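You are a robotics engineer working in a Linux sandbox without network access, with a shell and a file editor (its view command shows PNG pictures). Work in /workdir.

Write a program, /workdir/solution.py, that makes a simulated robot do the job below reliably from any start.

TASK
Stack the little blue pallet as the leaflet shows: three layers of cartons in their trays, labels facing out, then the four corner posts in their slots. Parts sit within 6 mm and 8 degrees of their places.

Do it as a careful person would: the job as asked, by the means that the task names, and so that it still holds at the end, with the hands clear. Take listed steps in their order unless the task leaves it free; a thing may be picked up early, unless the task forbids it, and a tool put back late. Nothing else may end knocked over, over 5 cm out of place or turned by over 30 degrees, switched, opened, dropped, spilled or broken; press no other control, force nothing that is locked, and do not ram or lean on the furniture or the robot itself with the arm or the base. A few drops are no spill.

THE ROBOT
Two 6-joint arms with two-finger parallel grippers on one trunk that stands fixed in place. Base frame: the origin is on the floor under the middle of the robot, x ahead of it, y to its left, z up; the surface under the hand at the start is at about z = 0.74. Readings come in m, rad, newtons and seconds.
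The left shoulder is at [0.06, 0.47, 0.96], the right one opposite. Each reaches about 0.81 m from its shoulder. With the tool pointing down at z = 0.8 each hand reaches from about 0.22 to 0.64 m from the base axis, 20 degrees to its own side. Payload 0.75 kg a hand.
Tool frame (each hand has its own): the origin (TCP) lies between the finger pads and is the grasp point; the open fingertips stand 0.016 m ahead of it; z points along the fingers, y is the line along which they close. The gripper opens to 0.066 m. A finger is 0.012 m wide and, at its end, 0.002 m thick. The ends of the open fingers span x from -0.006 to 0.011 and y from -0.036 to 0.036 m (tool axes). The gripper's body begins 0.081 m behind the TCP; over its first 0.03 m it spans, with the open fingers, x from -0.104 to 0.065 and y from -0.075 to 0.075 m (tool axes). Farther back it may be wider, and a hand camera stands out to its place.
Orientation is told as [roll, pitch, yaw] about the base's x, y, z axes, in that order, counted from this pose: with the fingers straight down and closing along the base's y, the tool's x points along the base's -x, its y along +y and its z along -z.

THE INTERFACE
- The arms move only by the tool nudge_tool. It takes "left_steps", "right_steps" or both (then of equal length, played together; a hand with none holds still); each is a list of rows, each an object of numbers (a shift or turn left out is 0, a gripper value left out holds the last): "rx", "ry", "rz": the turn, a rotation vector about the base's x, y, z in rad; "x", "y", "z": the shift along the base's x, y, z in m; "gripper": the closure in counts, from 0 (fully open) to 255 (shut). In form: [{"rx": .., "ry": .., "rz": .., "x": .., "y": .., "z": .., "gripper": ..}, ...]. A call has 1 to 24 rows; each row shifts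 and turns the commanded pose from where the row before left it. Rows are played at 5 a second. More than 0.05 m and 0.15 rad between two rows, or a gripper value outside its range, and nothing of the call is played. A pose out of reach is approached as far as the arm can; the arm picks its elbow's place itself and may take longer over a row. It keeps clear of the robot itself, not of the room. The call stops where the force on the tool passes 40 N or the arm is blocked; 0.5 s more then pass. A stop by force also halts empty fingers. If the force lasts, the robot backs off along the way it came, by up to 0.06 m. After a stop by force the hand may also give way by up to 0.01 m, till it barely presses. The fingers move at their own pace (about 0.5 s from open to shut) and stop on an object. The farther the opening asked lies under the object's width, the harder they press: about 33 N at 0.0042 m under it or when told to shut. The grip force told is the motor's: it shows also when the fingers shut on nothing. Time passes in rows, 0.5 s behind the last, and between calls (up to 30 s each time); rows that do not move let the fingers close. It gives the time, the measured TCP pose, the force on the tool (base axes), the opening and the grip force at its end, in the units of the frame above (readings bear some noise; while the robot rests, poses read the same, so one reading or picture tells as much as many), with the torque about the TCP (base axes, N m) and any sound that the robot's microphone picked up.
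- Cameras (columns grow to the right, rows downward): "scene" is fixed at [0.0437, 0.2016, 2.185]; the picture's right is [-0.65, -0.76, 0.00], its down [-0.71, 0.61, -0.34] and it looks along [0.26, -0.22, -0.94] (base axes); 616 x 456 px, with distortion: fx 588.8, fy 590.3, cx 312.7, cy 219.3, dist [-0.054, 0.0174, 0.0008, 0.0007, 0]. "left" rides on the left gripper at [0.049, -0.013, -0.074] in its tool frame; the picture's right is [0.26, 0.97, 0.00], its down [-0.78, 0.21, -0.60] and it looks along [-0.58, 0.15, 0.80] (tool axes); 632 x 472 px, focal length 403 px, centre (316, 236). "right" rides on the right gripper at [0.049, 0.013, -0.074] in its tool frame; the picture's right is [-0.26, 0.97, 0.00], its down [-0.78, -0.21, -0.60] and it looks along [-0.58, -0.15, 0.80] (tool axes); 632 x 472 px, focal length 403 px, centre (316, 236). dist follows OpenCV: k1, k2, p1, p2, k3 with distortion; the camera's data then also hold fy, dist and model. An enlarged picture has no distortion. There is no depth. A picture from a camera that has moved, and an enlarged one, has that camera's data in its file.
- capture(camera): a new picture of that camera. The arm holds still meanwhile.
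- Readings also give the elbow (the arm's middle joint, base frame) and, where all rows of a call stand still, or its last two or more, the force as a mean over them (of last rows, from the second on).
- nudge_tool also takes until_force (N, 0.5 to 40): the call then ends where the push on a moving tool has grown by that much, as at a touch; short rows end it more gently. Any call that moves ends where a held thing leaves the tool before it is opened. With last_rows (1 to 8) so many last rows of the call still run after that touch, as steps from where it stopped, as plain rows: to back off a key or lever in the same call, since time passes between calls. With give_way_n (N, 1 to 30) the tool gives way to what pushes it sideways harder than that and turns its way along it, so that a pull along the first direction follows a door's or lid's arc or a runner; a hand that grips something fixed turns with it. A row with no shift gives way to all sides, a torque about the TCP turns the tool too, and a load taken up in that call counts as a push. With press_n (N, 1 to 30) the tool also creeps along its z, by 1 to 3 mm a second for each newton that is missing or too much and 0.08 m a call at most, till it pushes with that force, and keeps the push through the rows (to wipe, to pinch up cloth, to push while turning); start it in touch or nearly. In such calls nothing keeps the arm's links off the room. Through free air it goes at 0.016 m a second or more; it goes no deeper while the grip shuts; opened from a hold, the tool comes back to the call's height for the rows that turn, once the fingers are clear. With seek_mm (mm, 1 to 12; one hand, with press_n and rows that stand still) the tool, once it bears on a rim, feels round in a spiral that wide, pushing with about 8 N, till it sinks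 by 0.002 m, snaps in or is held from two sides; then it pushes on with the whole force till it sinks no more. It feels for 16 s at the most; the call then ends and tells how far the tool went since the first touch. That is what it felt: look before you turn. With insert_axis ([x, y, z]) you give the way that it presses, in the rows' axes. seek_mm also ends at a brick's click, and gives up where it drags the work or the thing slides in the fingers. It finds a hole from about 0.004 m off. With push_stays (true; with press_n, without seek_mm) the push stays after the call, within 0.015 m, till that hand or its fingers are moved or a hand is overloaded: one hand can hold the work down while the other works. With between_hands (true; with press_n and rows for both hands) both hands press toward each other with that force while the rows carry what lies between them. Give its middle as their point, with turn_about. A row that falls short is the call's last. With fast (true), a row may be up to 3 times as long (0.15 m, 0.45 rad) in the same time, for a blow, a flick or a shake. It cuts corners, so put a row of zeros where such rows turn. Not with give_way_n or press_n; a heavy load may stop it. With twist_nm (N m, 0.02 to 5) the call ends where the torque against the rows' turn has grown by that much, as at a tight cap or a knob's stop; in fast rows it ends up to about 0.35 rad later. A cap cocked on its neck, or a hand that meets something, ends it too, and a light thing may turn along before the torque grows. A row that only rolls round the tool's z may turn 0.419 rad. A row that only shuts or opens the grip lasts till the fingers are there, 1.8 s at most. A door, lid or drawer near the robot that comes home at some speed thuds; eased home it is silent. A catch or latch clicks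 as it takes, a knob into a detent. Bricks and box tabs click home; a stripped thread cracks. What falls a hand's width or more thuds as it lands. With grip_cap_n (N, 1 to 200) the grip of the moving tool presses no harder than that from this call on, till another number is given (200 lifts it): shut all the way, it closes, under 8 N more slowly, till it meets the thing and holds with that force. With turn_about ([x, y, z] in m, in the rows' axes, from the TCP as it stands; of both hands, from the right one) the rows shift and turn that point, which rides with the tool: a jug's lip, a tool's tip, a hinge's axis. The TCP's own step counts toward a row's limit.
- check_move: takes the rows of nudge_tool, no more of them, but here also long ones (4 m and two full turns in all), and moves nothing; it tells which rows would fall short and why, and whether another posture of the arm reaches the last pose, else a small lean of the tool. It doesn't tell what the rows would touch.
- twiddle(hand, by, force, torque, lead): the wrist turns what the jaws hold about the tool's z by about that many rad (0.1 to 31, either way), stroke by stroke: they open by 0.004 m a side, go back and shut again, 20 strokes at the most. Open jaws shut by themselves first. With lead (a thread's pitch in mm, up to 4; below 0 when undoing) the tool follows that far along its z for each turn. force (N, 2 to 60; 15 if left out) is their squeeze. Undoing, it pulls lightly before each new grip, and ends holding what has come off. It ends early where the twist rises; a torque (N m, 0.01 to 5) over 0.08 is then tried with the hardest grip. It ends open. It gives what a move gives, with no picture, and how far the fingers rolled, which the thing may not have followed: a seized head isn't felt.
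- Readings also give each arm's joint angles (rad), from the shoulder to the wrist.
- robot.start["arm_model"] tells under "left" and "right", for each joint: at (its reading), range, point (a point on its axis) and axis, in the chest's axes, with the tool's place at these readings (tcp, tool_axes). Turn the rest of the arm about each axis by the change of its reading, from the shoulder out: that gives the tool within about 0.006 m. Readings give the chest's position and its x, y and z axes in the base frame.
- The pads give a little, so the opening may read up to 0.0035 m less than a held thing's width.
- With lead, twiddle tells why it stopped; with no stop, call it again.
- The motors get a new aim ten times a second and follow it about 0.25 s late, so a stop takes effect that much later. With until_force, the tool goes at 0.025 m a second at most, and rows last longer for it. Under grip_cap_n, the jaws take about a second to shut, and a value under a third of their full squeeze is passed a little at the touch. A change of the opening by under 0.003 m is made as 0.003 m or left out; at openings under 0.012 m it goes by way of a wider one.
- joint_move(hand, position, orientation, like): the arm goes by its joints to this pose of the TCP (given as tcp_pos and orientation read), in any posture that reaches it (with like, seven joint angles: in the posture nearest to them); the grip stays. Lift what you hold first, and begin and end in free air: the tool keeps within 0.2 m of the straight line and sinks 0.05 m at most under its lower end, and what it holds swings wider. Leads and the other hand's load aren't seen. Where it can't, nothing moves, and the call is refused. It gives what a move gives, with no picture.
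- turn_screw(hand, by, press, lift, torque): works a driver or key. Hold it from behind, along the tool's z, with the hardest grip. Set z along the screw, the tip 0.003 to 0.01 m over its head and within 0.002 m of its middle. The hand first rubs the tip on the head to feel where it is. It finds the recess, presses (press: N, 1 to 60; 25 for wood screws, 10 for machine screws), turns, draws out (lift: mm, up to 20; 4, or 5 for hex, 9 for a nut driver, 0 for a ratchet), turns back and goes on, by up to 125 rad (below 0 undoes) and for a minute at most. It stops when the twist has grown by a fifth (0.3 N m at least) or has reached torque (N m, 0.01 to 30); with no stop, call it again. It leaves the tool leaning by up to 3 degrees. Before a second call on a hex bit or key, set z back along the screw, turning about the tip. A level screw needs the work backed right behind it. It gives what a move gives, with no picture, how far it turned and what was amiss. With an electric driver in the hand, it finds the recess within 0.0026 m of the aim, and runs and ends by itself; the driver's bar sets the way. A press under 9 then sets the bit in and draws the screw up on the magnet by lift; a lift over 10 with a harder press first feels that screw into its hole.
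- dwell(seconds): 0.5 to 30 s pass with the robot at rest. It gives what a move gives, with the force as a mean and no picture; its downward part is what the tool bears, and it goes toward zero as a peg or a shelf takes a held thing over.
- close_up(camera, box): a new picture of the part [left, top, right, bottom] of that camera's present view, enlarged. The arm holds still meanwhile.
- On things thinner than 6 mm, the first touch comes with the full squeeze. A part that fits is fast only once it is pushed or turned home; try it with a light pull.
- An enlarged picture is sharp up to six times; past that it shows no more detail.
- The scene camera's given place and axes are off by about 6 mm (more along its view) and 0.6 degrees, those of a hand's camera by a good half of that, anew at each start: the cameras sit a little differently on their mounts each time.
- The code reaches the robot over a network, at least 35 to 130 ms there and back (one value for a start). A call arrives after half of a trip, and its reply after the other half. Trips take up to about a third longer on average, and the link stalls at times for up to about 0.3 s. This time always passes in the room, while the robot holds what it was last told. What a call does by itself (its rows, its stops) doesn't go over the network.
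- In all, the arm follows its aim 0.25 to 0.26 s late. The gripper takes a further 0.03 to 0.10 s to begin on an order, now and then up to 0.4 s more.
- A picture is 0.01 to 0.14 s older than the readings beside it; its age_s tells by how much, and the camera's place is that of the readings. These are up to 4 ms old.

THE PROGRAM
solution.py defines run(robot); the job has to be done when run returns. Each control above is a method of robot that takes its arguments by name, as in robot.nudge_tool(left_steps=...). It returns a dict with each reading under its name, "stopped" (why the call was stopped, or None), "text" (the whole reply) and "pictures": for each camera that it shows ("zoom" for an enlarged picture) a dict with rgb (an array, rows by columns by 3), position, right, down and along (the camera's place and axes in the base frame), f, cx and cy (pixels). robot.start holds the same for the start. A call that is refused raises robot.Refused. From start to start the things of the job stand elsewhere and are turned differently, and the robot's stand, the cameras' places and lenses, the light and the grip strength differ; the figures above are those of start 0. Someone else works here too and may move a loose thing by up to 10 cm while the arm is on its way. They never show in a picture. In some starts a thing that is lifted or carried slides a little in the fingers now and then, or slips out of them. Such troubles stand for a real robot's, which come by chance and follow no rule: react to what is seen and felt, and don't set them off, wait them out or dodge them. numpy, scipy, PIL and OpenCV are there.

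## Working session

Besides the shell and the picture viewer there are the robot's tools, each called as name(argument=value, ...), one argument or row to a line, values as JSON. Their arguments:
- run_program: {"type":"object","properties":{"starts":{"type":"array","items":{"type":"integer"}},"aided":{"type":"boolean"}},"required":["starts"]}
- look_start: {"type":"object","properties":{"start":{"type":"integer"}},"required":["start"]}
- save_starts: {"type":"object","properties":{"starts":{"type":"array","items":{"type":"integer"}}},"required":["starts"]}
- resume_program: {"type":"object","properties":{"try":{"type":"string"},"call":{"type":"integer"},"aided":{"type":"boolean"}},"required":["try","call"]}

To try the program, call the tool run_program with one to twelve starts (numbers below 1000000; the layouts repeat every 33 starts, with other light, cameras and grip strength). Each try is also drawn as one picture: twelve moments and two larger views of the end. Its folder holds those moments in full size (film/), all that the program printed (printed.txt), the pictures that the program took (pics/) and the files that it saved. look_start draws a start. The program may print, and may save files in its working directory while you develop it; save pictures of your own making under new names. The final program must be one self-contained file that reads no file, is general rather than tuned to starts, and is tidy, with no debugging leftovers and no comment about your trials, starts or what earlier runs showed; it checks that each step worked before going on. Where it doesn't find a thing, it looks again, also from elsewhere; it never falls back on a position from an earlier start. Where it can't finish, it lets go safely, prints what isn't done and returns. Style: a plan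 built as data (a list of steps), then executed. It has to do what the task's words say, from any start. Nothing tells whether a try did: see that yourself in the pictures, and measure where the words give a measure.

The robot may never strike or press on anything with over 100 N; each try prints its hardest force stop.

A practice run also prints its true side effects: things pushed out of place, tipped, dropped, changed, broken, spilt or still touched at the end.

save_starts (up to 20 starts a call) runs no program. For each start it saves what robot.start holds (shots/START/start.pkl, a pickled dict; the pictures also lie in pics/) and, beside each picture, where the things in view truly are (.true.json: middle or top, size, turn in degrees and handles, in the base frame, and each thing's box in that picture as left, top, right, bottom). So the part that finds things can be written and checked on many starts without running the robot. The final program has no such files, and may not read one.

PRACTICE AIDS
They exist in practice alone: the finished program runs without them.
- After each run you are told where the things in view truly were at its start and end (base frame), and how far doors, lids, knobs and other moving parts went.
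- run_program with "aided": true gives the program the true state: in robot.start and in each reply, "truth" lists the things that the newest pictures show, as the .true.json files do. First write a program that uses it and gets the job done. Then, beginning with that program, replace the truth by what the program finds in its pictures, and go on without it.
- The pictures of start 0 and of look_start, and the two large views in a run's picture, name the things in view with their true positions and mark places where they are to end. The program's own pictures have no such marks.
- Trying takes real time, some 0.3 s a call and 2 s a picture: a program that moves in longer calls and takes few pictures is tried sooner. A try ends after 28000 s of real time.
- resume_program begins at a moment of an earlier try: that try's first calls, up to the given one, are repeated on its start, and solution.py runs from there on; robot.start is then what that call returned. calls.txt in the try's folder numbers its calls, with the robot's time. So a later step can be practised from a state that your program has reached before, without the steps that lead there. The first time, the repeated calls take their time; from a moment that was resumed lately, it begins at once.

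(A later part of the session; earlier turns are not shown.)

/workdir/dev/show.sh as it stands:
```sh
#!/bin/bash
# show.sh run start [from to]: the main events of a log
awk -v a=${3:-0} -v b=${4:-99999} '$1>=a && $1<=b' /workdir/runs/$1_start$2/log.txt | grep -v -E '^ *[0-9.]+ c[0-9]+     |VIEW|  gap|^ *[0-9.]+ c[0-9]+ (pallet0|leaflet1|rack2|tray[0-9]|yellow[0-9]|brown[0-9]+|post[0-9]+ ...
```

run_program(
  starts=[3131,3137,3175,3210,3244,3279,3316,3352,3388,3423,3459,3497],
  aided=true,
)

```text
start 3131: the program ran to its end; ended at 1456 s after 866 calls; force stops 0; side effects: none; picture: runs/033_start3131/film.png
truly, at the start (base frame, m): model pallet middle [0.524, -0.018, 0.755], turned -87.0 degrees; layer tray middle [0.534, 0.18, 0.747], turned -75.0 degrees; small carton middle [0.434, -0.181, 0.76], turned -71.0 degrees; small carton middle [0.35, -0.193, 0.76], turned 102.0 degrees; small carton middle [0.453, 0.365, 0.76], turned -77.0 degrees; small carton middle [0.356, 0.387, 0.76], turned -8.0 degrees; layer tray middle [0.564, -0.205, 0.747], turned -86.0 degrees; small carton middle [0.39, -0.468, 0.76], turned 117.0 degrees; small carton middle [0.306, -0.403, 0.76], turned 82.0 degrees; small carton middle [0.668, -0.505, 0.76], turned 106.0 degrees; small carton middle [0.432, -0.303, 0.76], turned -87.0 degrees; layer tray middle [0.652, 0.393, 0.747], turned 5.0 degrees; small carton middle [0.344, -0.031, 0.76], turned -107.0 degrees; small carton middle [0.331, 0.264, 0.76], turned -75.0 degrees; small carton middle [0.406, 0.178, 0.76], turned -96.0 degrees; small carton middle [0.314, 0.083, 0.76], turned -132.0 degrees
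truly, at the end (base frame, m): model pallet middle [0.352, -0.078, 0.755], turned -90.0 degrees; layer tray middle [0.352, -0.078, 0.82], turned -91.0 degrees; small carton middle [0.309, -0.055, 0.793], turned -90.0 degrees; small carton middle [0.396, -0.103, 0.879], turned 89.0 degrees; small carton middle [0.328, -0.122, 0.879], turned -1.0 degrees; layer tray middle [0.353, -0.078, 0.777], turned -90.0 degrees; small carton middle [0.33, -0.035, 0.836], turned 179.0 degrees; small carton middle [0.308, -0.101, 0.836], turned -91.0 degrees; layer tray middle [0.352, -0.079, 0.863], turned -1.0 degrees; small carton middle [0.329, -0.121, 0.793], turned 0.0 degrees; small carton middle [0.374, -0.037, 0.879], turned 179.0 degrees; small carton middle [0.309, -0.055, 0.879], turned -91.0 degrees; small carton middle [0.376, -0.035, 0.793], turned 179.0 degrees; corner post middle [0.418, -0.014, 0.834], turned 0.0 degrees; corner post middle [0.417, -0.143, 0.834], turned -90.0 degrees; corner post middle [0.288, -0.013, 0.834], turned 90.0 degrees
The pallet is stacked.
worst 2.7 placed 19 | setbacks 3
real 1862 s, cpu 143 s, 232 pictures

start 3137: the program ran to its end; ended at 1473 s after 809 calls; force stops 0; side effects: none; picture: runs/033_start3137/film.png
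truly, at the start (base frame, m): model pallet middle [0.458, -0.019, 0.755], turned -81.0 degrees; layer tray middle [0.576, 0.186, 0.747], turned -85.0 degrees; small carton middle [0.43, -0.183, 0.76], turned -95.0 degrees; small carton middle [0.338, -0.193, 0.76], turned -170.0 degrees; small carton middle [0.449, 0.43, 0.76], turned -149.0 degrees; small carton middle [0.303, 0.465, 0.76], turned -146.0 degrees; layer tray middle [0.564, -0.202, 0.747], turned -90.0 degrees; small carton middle [0.557, -0.459, 0.76], turned -179.0 degrees; small carton middle [0.373, -0.398, 0.76], turned 178.0 degrees; small carton middle [0.434, -0.295, 0.76], turned -88.0 degrees; small carton middle [0.317, -0.293, 0.76], turned 169.0 degrees; layer tray middle [0.633, 0.367, 0.747], turned -75.0 degrees; small carton middle [0.425, 0.141, 0.76], turned -108.0 degrees; small carton middle [0.394, 0.28, 0.76], turned 152.0 degrees; small carton middle [0.623, -0.024, 0.76], turned 122.0 degrees; small carton middle [0.336, 0.136, 0.76], turned -92.0 degrees
truly, at the end (base frame, m): model pallet middle [0.368, -0.112, 0.755], turned -71.0 degrees; layer tray middle [0.368, -0.113, 0.82], turned -71.0 degrees; small carton middle [0.417, -0.119, 0.879], turned 109.0 degrees; small carton middle [0.36, -0.161, 0.879], turned 19.0 degrees; layer tray middle [0.368, -0.112, 0.777], turned -71.0 degrees; small carton middle [0.334, -0.15, 0.836], turned -71.0 degrees; layer tray middle [0.368, -0.113, 0.863], turned -71.0 degrees; small carton middle [0.377, -0.065, 0.879], turned -161.0 degrees; small carton middle [0.32, -0.105, 0.879], turned -71.0 degrees; corner post middle [0.409, -0.03, 0.834], turned 19.0 degrees; corner post middle [0.451, -0.153, 0.834], turned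 -71.0 degrees; corner post middle [0.286, -0.071, 0.834], turned 109.0 degrees; corner post middle [0.328, -0.195, 0.834], turned -161.0 degrees; folded blue t-shirt middle [0.465, 0.835, 0.792], turned -90.0 degrees; folded blue t-shirt middle [0.465, 0.83, 0.771], turned -89.0 degrees; folded blue t-shirt middle [0.465, 0.835, 0.75], turned -91.0 degrees
The pallet is stacked.
worst 3.1 placed 19 | setbacks 4
real 1780 s, cpu 152 s, 231 pictures

start 3175: the program ran to its end; ended at 2404 s after 1359 calls; force stops 0; side effects: none; picture: runs/033_start3175/film.png
truly, at the start (base frame, m): model pallet middle [0.51, -0.022, 0.755], turned -99.0 degrees; layer tray middle [0.571, 0.208, 0.747], turned -88.0 degrees; small carton middle [0.502, -0.46, 0.76], turned 92.0 degrees; small carton middle [0.342, 0.004, 0.76], turned -53.0 degrees; small carton middle [0.466, 0.41, 0.76], turned -80.0 degrees; small carton middle [0.37, 0.398, 0.76], turned 98.0 degrees; layer tray middle [0.595, -0.209, 0.747], turned -86.0 degrees; small carton middle [0.46, -0.316, 0.76], turned 49.0 degrees; small carton middle [0.386, -0.527, 0.76], turned -151.0 degrees; small carton middle [0.351, -0.384, 0.76], turned 135.0 degrees; small carton middle [0.356, -0.25, 0.76], turned -74.0 degrees; layer tray middle [0.65, 0.408, 0.747], turned 23.0 degrees; small carton middle [0.43, 0.246, 0.76], turned -101.0 degrees; small carton middle [0.337, 0.218, 0.76], turned 43.0 degrees; small carton middle [0.42, 0.137, 0.76], turned -90.0 degrees; small carton middle [0.304, 0.112, 0.76], turned -3.0 degrees
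truly, at the end (base frame, m): model pallet middle [0.374, -0.078, 0.755], turned -97.0 degrees; layer tray middle [0.373, -0.08, 0.82], turned -97.0 degrees; small carton middle [0.334, -0.05, 0.793], turned -97.0 degrees; small carton middle [0.404, -0.037, 0.793], turned 173.0 degrees; small carton middle [0.403, -0.037, 0.879], turned 174.0 degrees; small carton middle [0.348, -0.119, 0.879], turned -6.0 degrees; layer tray middle [0.374, -0.078, 0.777], turned -97.0 degrees; small carton middle [0.356, -0.035, 0.836], turned 173.0 degrees; small carton middle [0.328, -0.098, 0.836], turned -97.0 degrees; layer tray middle [0.375, -0.078, 0.863], turned -6.0 degrees; small carton middle [0.335, -0.049, 0.879], turned -97.0 degrees; small carton middle [0.416, -0.105, 0.879], turned 84.0 degrees; corner post middle [0.318, -0.006, 0.834], turned 173.0 degrees; corner post middle [0.432, -0.151, 0.834], turned -97.0 degrees; corner post middle [0.303, -0.135, 0.834], turned 172.0 degrees; corner post middle [0.447, -0.022, 0.834], turned -7.0 degrees
The pallet is stacked.
worst 4.7 placed 19 | setbacks 5
real 2555 s, cpu 299 s, 410 pictures

start 3210: the program ran to its end; ended at 1273 s after 708 calls; force stops 0; side effects: none; picture: runs/033_start3210/film.png
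truly, at the start (base frame, m): model pallet middle [0.567, -0.092, 0.755], turned -177.0 degrees; layer tray middle [0.624, 0.137, 0.747], turned -76.0 degrees; small carton middle [0.426, -0.023, 0.76], turned 77.0 degrees; small carton middle [0.404, -0.159, 0.76], turned 112.0 degrees; small carton middle [0.479, 0.369, 0.76], turned -96.0 degrees; small carton middle [0.356, 0.334, 0.76], turned 75.0 degrees; layer tray middle [0.588, -0.307, 0.747], turned -75.0 degrees; small carton middle [0.652, -0.498, 0.76], turned 152.0 degrees; small carton middle [0.38, -0.473, 0.76], turned -120.0 degrees; small carton middle [0.457, -0.345, 0.76], turned 98.0 degrees; small carton middle [0.365, -0.365, 0.76], turned 173.0 degrees; layer tray middle [0.626, 0.373, 0.747], turned -94.0 degrees; small carton middle [0.435, 0.193, 0.76], turned -103.0 degrees; small carton middle [0.341, 0.217, 0.76], turned -171.0 degrees; small carton middle [0.333, 0.103, 0.76], turned 76.0 degrees; small carton middle [0.464, 0.078, 0.76], turned 6.0 degrees
truly, at the end (base frame, m): model pallet middle [0.403, -0.146, 0.755], turned -174.0 degrees; layer tray middle [0.404, -0.147, 0.82], turned -84.0 degrees; small carton middle [0.359, -0.127, 0.879], turned -84.0 degrees; small carton middle [0.384, -0.193, 0.879], turned 6.0 degrees; layer tray middle [0.404, -0.146, 0.777], turned -84.0 degrees; small carton middle [0.443, -0.12, 0.836], turned 96.0 degrees; small carton middle [0.376, -0.106, 0.836], turned -174.0 degrees; layer tray middle [0.403, -0.147, 0.863], turned -174.0 degrees; small carton middle [0.422, -0.101, 0.879], turned -174.0 degrees; small carton middle [0.449, -0.163, 0.879], turned 96.0 degrees; small carton middle [0.422, -0.1, 0.793], turned -174.0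 degrees; small carton middle [0.359, -0.128, 0.793], turned -84.0 degrees; corner post middle [0.475, -0.204, 0.834], turned -84.0 degrees; corner post middle [0.332, -0.088, 0.834], turned 96.0 degrees; corner post middle [0.461, -0.075, 0.834], turned 6.0 degrees; corner post middle [0.345, -0.217, 0.834], turned -174.0 degrees
The pallet is stacked.
worst 3.8 placed 19 | setbacks 1
real 1615 s, cpu 108 s, 192 pictures

start 3244: the program ran to its end; ended at 1149 s after 652 calls; force stops 0; side effects: none; picture: runs/033_start3244/film.png
truly, at the start (base frame, m): model pallet middle [0.523, -0.012, 0.755], turned -99.0 degrees; layer tray middle [0.566, 0.181, 0.747], turned -86.0 degrees; small carton middle [0.426, -0.184, 0.76], turned -86.0 degrees; small carton middle [0.344, -0.088, 0.76], turned 4.0 degrees; small carton middle [0.418, 0.393, 0.76], turned -91.0 degrees; small carton middle [0.331, 0.456, 0.76], turned -15.0 degrees; layer tray middle [0.586, -0.201, 0.747], turned 89.0 degrees; small carton middle [0.347, -0.433, 0.76], turned -47.0 degrees; small carton middle [0.527, -0.507, 0.76], turned 115.0 degrees; small carton middle [0.643, -0.352, 0.76], turned -125.0 degrees; small carton middle [0.34, -0.193, 0.76], turned -82.0 degrees; layer tray middle [0.649, 0.38, 0.747], turned 21.0 degrees; small carton middle [0.395, 0.255, 0.76], turned -104.0 degrees; small carton middle [0.366, 0.121, 0.76], turned 134.0 degrees; small carton middle [0.319, 0.015, 0.76], turned 31.0 degrees; small carton middle [0.311, 0.236, 0.76], turned -98.0 degrees
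truly, at the end (base frame, m): model pallet middle [0.416, -0.112, 0.755], turned -91.0 degrees; layer tray middle [0.416, -0.112, 0.82], turned -91.0 degrees; small carton middle [0.458, -0.133, 0.879], turned 89.0 degrees; small carton middle [0.392, -0.154, 0.879], turned -1.0 degrees; layer tray middle [0.416, -0.112, 0.777], turned 89.0 degrees; small carton middle [0.394, -0.068, 0.836], turned 179.0 degrees; small carton middle [0.372, -0.133, 0.836], turned -91.0 degrees; layer tray middle [0.416, -0.111, 0.863], turned -1.0 degrees; small carton middle [0.44, -0.068, 0.879], turned 179.0 degrees; small carton middle [0.392, -0.153, 0.793], turned -1.0 degrees; small carton middle [0.372, -0.088, 0.793], turned -91.0 degrees; small carton middle [0.373, -0.088, 0.879], turned -91.0 degrees; corner post middle [0.482, -0.048, 0.834], turned -1.0 degrees; corner post middle [0.35, -0.175, 0.834], turned 179.0 degrees; corner post middle [0.353, -0.045, 0.834], turned 89.0 degrees; corner post middle [0.48, -0.178, 0.834], turned -91.0 degrees
The pallet is stacked.
worst 3.0 placed 19 | setbacks 0
real 1497 s, cpu 107 s, 185 pictures

start 3279: the program ran to its end; ended at 1345 s after 752 calls; force stops 0; side effects: none; picture: runs/033_start3279/film.png
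truly, at the start (base frame, m): model pallet middle [0.577, -0.054, 0.755], turned 96.0 degrees; layer tray middle [0.644, 0.159, 0.747], turned 1.0 degrees; small carton middle [0.481, -0.579, 0.76], turned 36.0 degrees; small carton middle [0.38, -0.14, 0.76], turned 47.0 degrees; small carton middle [0.453, 0.419, 0.76], turned -6.0 degrees; small carton middle [0.388, 0.326, 0.76], turned 101.0 degrees; layer tray middle [0.587, -0.259, 0.747], turned -77.0 degrees; small carton middle [0.471, -0.472, 0.76], turned -101.0 degrees; small carton middle [0.377, -0.462, 0.76], turned 10.0 degrees; small carton middle [0.443, -0.351, 0.76], turned -86.0 degrees; small carton middle [0.359, -0.276, 0.76], turned -90.0 degrees; layer tray middle [0.736, 0.367, 0.747], turned 18.0 degrees; small carton middle [0.471, 0.148, 0.76], turned 28.0 degrees; small carton middle [0.336, 0.213, 0.76], turned 118.0 degrees; small carton middle [0.421, -0.031, 0.76], turned 16.0 degrees; small carton middle [0.363, 0.079, 0.76], turned 131.0 degrees
truly, at the end (base frame, m): model pallet middle [0.391, -0.115, 0.755], turned 101.0 degrees; layer tray middle [0.392, -0.115, 0.82], turned 10.0 degrees; small carton middle [0.343, -0.1, 0.793], turned -79.0 degrees; small carton middle [0.378, -0.161, 0.879], turned 11.0 degrees; small carton middle [0.439, -0.127, 0.879], turned 101.0 degrees; layer tray middle [0.391, -0.115, 0.777], turned -79.0 degrees; layer tray middle [0.392, -0.115, 0.863], turned -79.0 degrees; small carton middle [0.344, -0.1, 0.879], turned -79.0 degrees; small carton middle [0.406, -0.069, 0.879], turned -169.0 degrees; corner post middle [0.443, -0.038, 0.834], turned 11.0 degrees; corner post middle [0.468, -0.166, 0.834], turned -79.0 degrees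; corner post middle [0.315, -0.064, 0.834], turned 101.0 degrees; corner post middle [0.34, -0.191, 0.834], turned -169.0 degrees; folded blue t-shirt middle [0.515, 0.785, 0.792], turned -90.0 degrees; folded blue t-shirt middle [0.515, 0.78, 0.771], turned -89.0 degrees; folded blue t-shirt middle [0.515, 0.785, 0.75], turned -91.0 degrees
The pallet is stacked.
worst 2.9 placed 19 | setbacks 1
real 1715 s, cpu 122 s, 211 pictures

start 3316: the program ran to its end; ended at 1506 s after 840 calls; force stops 0; side effects: none; picture: runs/033_start3316/film.png
truly, at the start (base frame, m): model pallet middle [0.549, -0.012, 0.755], turned -91.0 degrees; layer tray middle [0.598, 0.174, 0.747], turned -95.0 degrees; small carton middle [0.378, -0.039, 0.76], turned 178.0 degrees; small carton middle [0.402, -0.154, 0.76], turned 161.0 degrees; small carton middle [0.397, 0.405, 0.76], turned -87.0 degrees; small carton middle [0.311, 0.381, 0.76], turned -103.0 degrees; layer tray middle [0.598, -0.205, 0.747], turned -89.0 degrees; small carton middle [0.714, -0.446, 0.76], turned 46.0 degrees; small carton middle [0.412, -0.499, 0.76], turned -167.0 degrees; small carton middle [0.387, -0.304, 0.76], turned -74.0 degrees; small carton middle [0.385, -0.405, 0.76], turned -172.0 degrees; layer tray middle [0.687, 0.364, 0.747], turned 124.0 degrees; small carton middle [0.435, 0.3, 0.76], turned -81.0 degrees; small carton middle [0.319, 0.048, 0.76], turned 106.0 degrees; small carton middle [0.434, 0.187, 0.76], turned -98.0 degrees; small carton middle [0.334, 0.194, 0.76], turned -19.0 degrees
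truly, at the end (base frame, m): model pallet middle [0.396, -0.125, 0.755], turned -86.0 degrees; layer tray middle [0.397, -0.124, 0.82], turned -86.0 degrees; small carton middle [0.378, -0.167, 0.879], turned 4.0 degrees; small carton middle [0.442, -0.143, 0.879], turned 94.0 degrees; layer tray middle [0.397, -0.125, 0.777], turned -87.0 degrees; layer tray middle [0.397, -0.124, 0.863], turned 94.0 degrees; small carton middle [0.416, -0.08, 0.879], turned -176.0 degrees; small carton middle [0.352, -0.103, 0.879], turned -86.0 degrees; corner post middle [0.465, -0.186, 0.834], turned -86.0 degrees; corner post middle [0.328, -0.064, 0.834], turned 94.0 degrees; corner post middle [0.457, -0.056, 0.834], turned 4.0 degrees; corner post middle [0.335, -0.194, 0.834], turned -176.0 degrees; folded blue t-shirt middle [0.465, 0.835, 0.792], turned -90.0 degrees; folded blue t-shirt middle [0.465, 0.83, 0.771], turned -89.0 degrees; folded blue t-shirt middle [0.465, 0.835, 0.75], turned -91.0 degrees
The pallet is stacked.
worst 2.8 placed 19 | setbacks 5
real 1869 s, cpu 160 s, 239 pictures

start 3352: the program ran to its end; ended at 1201 s after 701 calls; force stops 0; side effects: none; picture: runs/033_start3352/film.png
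truly, at the start (base frame, m): model pallet middle [0.595, -0.103, 0.755], turned -90.0 degrees; layer tray middle [0.647, 0.1, 0.747], turned -102.0 degrees; small carton middle [0.459, -0.231, 0.76], turned -98.0 degrees; small carton middle [0.432, -0.056, 0.76], turned 132.0 degrees; small carton middle [0.448, 0.273, 0.76], turned -108.0 degrees; small carton middle [0.449, 0.428, 0.76], turned 11.0 degrees; layer tray middle [0.59, -0.29, 0.747], turned 169.0 degrees; small carton middle [0.46, -0.553, 0.76], turned -56.0 degrees; small carton middle [0.354, -0.539, 0.76], turned 67.0 degrees; small carton middle [0.366, -0.256, 0.76], turned 178.0 degrees; small carton middle [0.378, -0.429, 0.76], turned 168.0 degrees; layer tray middle [0.625, 0.345, 0.747], turned 136.0 degrees; small carton middle [0.333, -0.039, 0.76], turned 115.0 degrees; small carton middle [0.419, 0.174, 0.76], turned 180.0 degrees; small carton middle [0.327, 0.095, 0.76], turned 82.0 degrees; small carton middle [0.436, 0.048, 0.76], turned -94.0 degrees
truly, at the end (base frame, m): model pallet middle [0.391, -0.126, 0.755], turned -96.0 degrees; layer tray middle [0.391, -0.125, 0.82], turned -97.0 degrees; small carton middle [0.351, -0.098, 0.879], turned -97.0 degrees; small carton middle [0.431, -0.151, 0.879], turned 84.0 degrees; small carton middle [0.363, -0.166, 0.879], turned -7.0 degrees; layer tray middle [0.391, -0.126, 0.777], turned 174.0 degrees; layer tray middle [0.391, -0.126, 0.863], turned 173.0 degrees; small carton middle [0.418, -0.085, 0.879], turned 173.0 degrees; corner post middle [0.463, -0.067, 0.834], turned -6.0 degrees; corner post middle [0.448, -0.197, 0.834], turned -96.0 degrees; corner post middle [0.334, -0.054, 0.834], turned 84.0 degrees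; corner post middle [0.319, -0.183, 0.834], turned 174.0 degrees; folded blue t-shirt middle [0.515, 0.785, 0.792], turned -90.0 degrees; folded blue t-shirt middle [0.515, 0.78, 0.771], turned -89.0 degrees; folded blue t-shirt middle [0.515, 0.785, 0.75], turned -91.0 degrees
The pallet is stacked.
worst 2.5 placed 19 | setbacks 1
real 1606 s, cpu 121 s, 205 pictures

start 3388: the program ran to its end; ended at 1108 s after 638 calls; force stops 0; side effects: none; picture: runs/033_start3388/film.png
truly, at the start (base frame, m): model pallet middle [0.499, -0.112, 0.755], turned -96.0 degrees; layer tray middle [0.531, 0.09, 0.747], turned -94.0 degrees; small carton middle [0.31, -0.379, 0.76], turned 12.0 degrees; small carton middle [0.327, -0.174, 0.76], turned 39.0 degrees; small carton middle [0.476, 0.319, 0.76], turned -72.0 degrees; small carton middle [0.326, 0.05, 0.76], turned -35.0 degrees; layer tray middle [0.57, -0.319, 0.747], turned -92.0 degrees; small carton middle [0.683, -0.492, 0.76], turned -32.0 degrees; small carton middle [0.364, -0.564, 0.76], turned 150.0 degrees; small carton middle [0.408, -0.363, 0.76], turned -79.0 degrees; small carton middle [0.537, -0.599, 0.76], turned 72.0 degrees; layer tray middle [0.68, 0.273, 0.747], turned -164.0 degrees; small carton middle [0.416, 0.074, 0.76], turned -87.0 degrees; small carton middle [0.322, 0.153, 0.76], turned -16.0 degrees; small carton middle [0.38, 0.257, 0.76], turned -70.0 degrees; small carton middle [0.346, -0.064, 0.76], turned 133.0 degrees
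truly, at the end (base frame, m): model pallet middle [0.41, -0.144, 0.755], turned -94.0 degrees; layer tray middle [0.409, -0.146, 0.82], turned -94.0 degrees; small carton middle [0.383, -0.187, 0.879], turned -5.0 degrees; layer tray middle [0.409, -0.145, 0.777], turned -94.0 degrees; layer tray middle [0.41, -0.145, 0.863], turned 176.0 degrees; small carton middle [0.437, -0.103, 0.879], turned 176.0 degrees; small carton middle [0.451, -0.17, 0.879], turned 86.0 degrees; small carton middle [0.368, -0.119, 0.879], turned -94.0 degrees; corner post middle [0.479, -0.085, 0.834], turned -4.0 degrees; corner post middle [0.341, -0.204, 0.834], turned 176.0 degrees; corner post middle [0.35, -0.075, 0.834], turned 86.0 degrees; corner post middle [0.47, -0.214, 0.834], turned -94.0 degrees; folded blue t-shirt middle [0.465, 0.735, 0.792], turned -90.0 degrees; folded blue t-shirt middle [0.465, 0.73, 0.771], turned -89.0 degrees; folded blue t-shirt middle [0.465, 0.735, 0.75], turned -91.0 degrees
The pallet is stacked.
worst 2.7 placed 19 | setbacks 2
real 1456 s, cpu 114 s, 178 pictures

start 3423: the program ran to its end; ended at 1210 s after 704 calls; force stops 0; side effects: none; picture: runs/033_start3423/film.png
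truly, at the start (base frame, m): model pallet middle [0.565, -0.02, 0.755], turned 103.0 degrees; layer tray middle [0.535, 0.168, 0.747], turned -90.0 degrees; small carton middle [0.402, -0.201, 0.76], turned 180.0 degrees; small carton middle [0.389, -0.002, 0.76], turned 94.0 degrees; small carton middle [0.471, 0.382, 0.76], turned 93.0 degrees; small carton middle [0.334, 0.331, 0.76], turned -18.0 degrees; layer tray middle [0.584, -0.22, 0.747], turned -12.0 degrees; small carton middle [0.427, -0.343, 0.76], turned 104.0 degrees; small carton middle [0.432, -0.539, 0.76], turned 56.0 degrees; small carton middle [0.405, -0.437, 0.76], turned -177.0 degrees; small carton middle [0.329, -0.32, 0.76], turned 38.0 degrees; layer tray middle [0.731, 0.319, 0.747], turned -174.0 degrees; small carton middle [0.403, 0.212, 0.76], turned -93.0 degrees; small carton middle [0.312, 0.224, 0.76], turned -163.0 degrees; small carton middle [0.318, -0.095, 0.76], turned 95.0 degrees; small carton middle [0.345, 0.106, 0.76], turned -123.0 degrees
truly, at the end (base frame, m): model pallet middle [0.47, -0.183, 0.755], turned 108.0 degrees; layer tray middle [0.47, -0.182, 0.82], turned -73.0 degrees; small carton middle [0.462, -0.23, 0.793], turned 17.0 degrees; small carton middle [0.462, -0.23, 0.879], turned 18.0 degrees; small carton middle [0.518, -0.191, 0.879], turned 108.0 degrees; layer tray middle [0.471, -0.182, 0.777], turned 18.0 degrees; small carton middle [0.434, -0.218, 0.836], turned -73.0 degrees; small carton middle [0.435, -0.149, 0.836], turned -162.0 degrees; layer tray middle [0.471, -0.183, 0.863], turned -162.0 degrees; small carton middle [0.423, -0.174, 0.879], turned -72.0 degrees; small carton middle [0.48, -0.136, 0.879], turned -162.0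 degrees; small carton middle [0.424, -0.173, 0.793], turned -73.0 degrees; corner post middle [0.513, -0.101, 0.834], turned 18.0 degrees; corner post middle [0.552, -0.225, 0.834], turned -73.0 degrees; corner post middle [0.389, -0.14, 0.834], turned 107.0 degrees; corner post middle [0.428, -0.264, 0.834], turned -163.0 degrees
The pallet is stacked.
worst 4.5 placed 19 | setbacks 1
real 1604 s, cpu 112 s, 195 pictures

start 3459: the program ran to its end; ended at 133 s after 66 calls; force stops 0; side effects: none; picture: runs/033_start3459/film.png
truly, at the start (base frame, m): model pallet middle [0.585, -0.033, 0.755], turned -1.0 degrees; layer tray middle [0.605, 0.173, 0.747], turned -169.0 degrees; small carton middle [0.396, -0.177, 0.76], turned -112.0 degrees; small carton middle [0.378, -0.351, 0.76], turned -49.0 degrees; small carton middle [0.421, 0.371, 0.76], turned -66.0 degrees; small carton middle [0.303, 0.421, 0.76], turned 63.0 degrees; layer tray middle [0.57, -0.212, 0.747], turned -90.0 degrees; small carton middle [0.429, -0.477, 0.76], turned 124.0 degrees; small carton middle [0.328, -0.498, 0.76], turned -79.0 degrees; small carton middle [0.402, -0.074, 0.76], turned 23.0 degrees; small carton middle [0.568, -0.502, 0.76], turned 161.0 degrees; layer tray middle [0.602, 0.402, 0.747], turned 102.0 degrees; small carton middle [0.329, 0.153, 0.76], turned -74.0 degrees; small carton middle [0.381, 0.029, 0.76], turned -5.0 degrees; small carton middle [0.411, 0.174, 0.76], turned -87.0 degrees; small carton middle [0.417, 0.281, 0.76], turned -1.0 degrees
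truly, at the end (base frame, m): model pallet middle [0.585, -0.033, 0.755], turned -1.0 degrees; layer tray middle [0.605, 0.173, 0.747], turned -169.0 degrees; small carton middle [0.502, -0.58, 0.76], turned 0.0 degrees; small carton middle [0.378, -0.351, 0.76], turned -49.0 degrees; small carton middle [0.421, 0.371, 0.76], turned -66.0 degrees; small carton middle [0.303, 0.421, 0.76], turned 63.0 degrees; layer tray middle [0.57, -0.212, 0.747], turned -90.0 degrees; small carton middle [0.429, -0.477, 0.76], turned 124.0 degrees; small carton middle [0.328, -0.498, 0.76], turned -79.0 degrees; small carton middle [0.501, -0.381, 0.76], turned 120.0 degrees; small carton middle [0.568, -0.502, 0.76], turned 161.0 degrees; layer tray middle [0.602, 0.402, 0.747], turned 102.0 degrees; small carton middle [0.329, 0.153, 0.76], turned -74.0 degrees; small carton middle [0.381, 0.029, 0.76], turned -5.0 degrees; small carton middle [0.411, 0.174, 0.76], turned -87.0 degrees; small carton middle [0.417, 0.281, 0.76], turned -1.0 degrees
Stopped because no hand can take the part. Not done: draw the pallet within reach, tray 1, carton 1 of layer 1, carton 2 of layer 1, carton 3 of layer 1, carton 4 of layer 1, tray 2, carton 1 of layer 2, carton 2 of layer 2, carton 3 of layer 2, carton 4 of layer 2, tray 3, carton 1 of layer 3, carton 2 of layer 3, carton 3 of layer 3, carton 4 of layer 3, post 1, post 2, post 3, post 4, stand clear.
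worst  placed 0 | setbacks 8
real 158 s, cpu 35 s, 30 pictures

start 3497: the program ran to its end; ended at 1487 s after 784 calls; force stops 0; side effects: none; picture: runs/033_start3497/film.png
truly, at the start (base frame, m): model pallet middle [0.575, 0.044, 0.755], turned 9.0 degrees; layer tray middle [0.637, 0.259, 0.747], turned 75.0 degrees; small carton middle [0.373, 0.145, 0.76], turned -91.0 degrees; small carton middle [0.397, 0.013, 0.76], turned -170.0 degrees; small carton middle [0.458, 0.488, 0.76], turned -92.0 degrees; small carton middle [0.447, 0.585, 0.76], turned 7.0 degrees; layer tray middle [0.651, -0.16, 0.747], turned -176.0 degrees; small carton middle [0.506, -0.426, 0.76], turned -132.0 degrees; small carton middle [0.405, -0.419, 0.76], turned 120.0 degrees; small carton middle [0.453, -0.303, 0.76], turned -178.0 degrees; small carton middle [0.435, -0.2, 0.76], turned 98.0 degrees; layer tray middle [0.626, 0.504, 0.747], turned 104.0 degrees; small carton middle [0.476, 0.355, 0.76], turned -87.0 degrees; small carton middle [0.35, 0.38, 0.76], turned -98.0 degrees; small carton middle [0.454, 0.204, 0.76], turned -88.0 degrees; small carton middle [0.352, 0.28, 0.76], turned -23.0 degrees
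truly, at the end (base frame, m): model pallet middle [0.377, -0.118, 0.755], turned -3.0 degrees; layer tray middle [0.378, -0.118, 0.82], turned 87.0 degrees; small carton middle [0.403, -0.075, 0.793], turned 177.0 degrees; small carton middle [0.354, -0.161, 0.879], turned -2.0 degrees; small carton middle [0.335, -0.095, 0.879], turned -93.0 degrees; layer tray middle [0.378, -0.117, 0.777], turned 177.0 degrees; small carton middle [0.356, -0.073, 0.836], turned 177.0 degrees; small carton middle [0.423, -0.097, 0.836], turned 87.0 degrees; layer tray middle [0.378, -0.119, 0.863], turned 88.0 degrees; small carton middle [0.403, -0.075, 0.879], turned 178.0 degrees; small carton middle [0.42, -0.144, 0.879], turned 88.0 degrees; small carton middle [0.337, -0.093, 0.793], turned -93.0 degrees; corner post middle [0.438, -0.186, 0.834], turned -92.0 degrees; corner post middle [0.309, -0.18, 0.834], turned 178.0 degrees; corner post middle [0.446, -0.056, 0.834], turned -3.0 degrees; corner post middle [0.316, -0.05, 0.834], turned 87.0 degrees
The pallet is stacked.
worst 2.6 placed 19 | setbacks 4
real 1835 s, cpu 146 s, 225 pictures
```

```bash
cd /workdir; ls runs | tail -15; W=170 dev/show.sh 033 3459 | tail -60
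```

```text
032_start3057
032_start3094
032_start3131
033_start3131
033_start3137
033_start3175
033_start3210
033_start3244
033_start3279
033_start3316
033_start3352
033_start3388
033_start3423
033_start3459
033_start3497
   0.0 c0 STEP find the parts
  59.4 c29 STEP draw the pallet within reach
  59.4 c30 PICK right yellow6 [ 0.41 -0.07] tilt 0 
  73.2 c36 SETDOWN [ 0.51 -0.38]
  84.3 c43   released yellow6 [-0.48  0.55  0.04  0.01 -0.   -0.17]
  84.3 c44 PICK right brown13 [ 0.4  -0.18] tilt 0 
  94.3 c49 SETDOWN [ 0.51 -0.58]
 110.0 c57   released brown13 [-0.83 -0.46  0.05  0.   -0.    0.  ]
 110.0 c58 SETBACK no hand can take the part
 110.0 c59 SETBACK no hand can take the part
 110.0 c60 SETBACK no hand can take the part
 110.0 c61 SETBACK no hand can take the part
 110.0 c62 SETBACK no hand can take the part
 110.0 c63 SETBACK no hand can take the part
 110.0 c64 SETBACK no hand can take the part
 110.0 c65 SETBACK no hand can take the part
 133.2 c66 SUMMARY - - - - - - - - - - - - - - - - - - -
```

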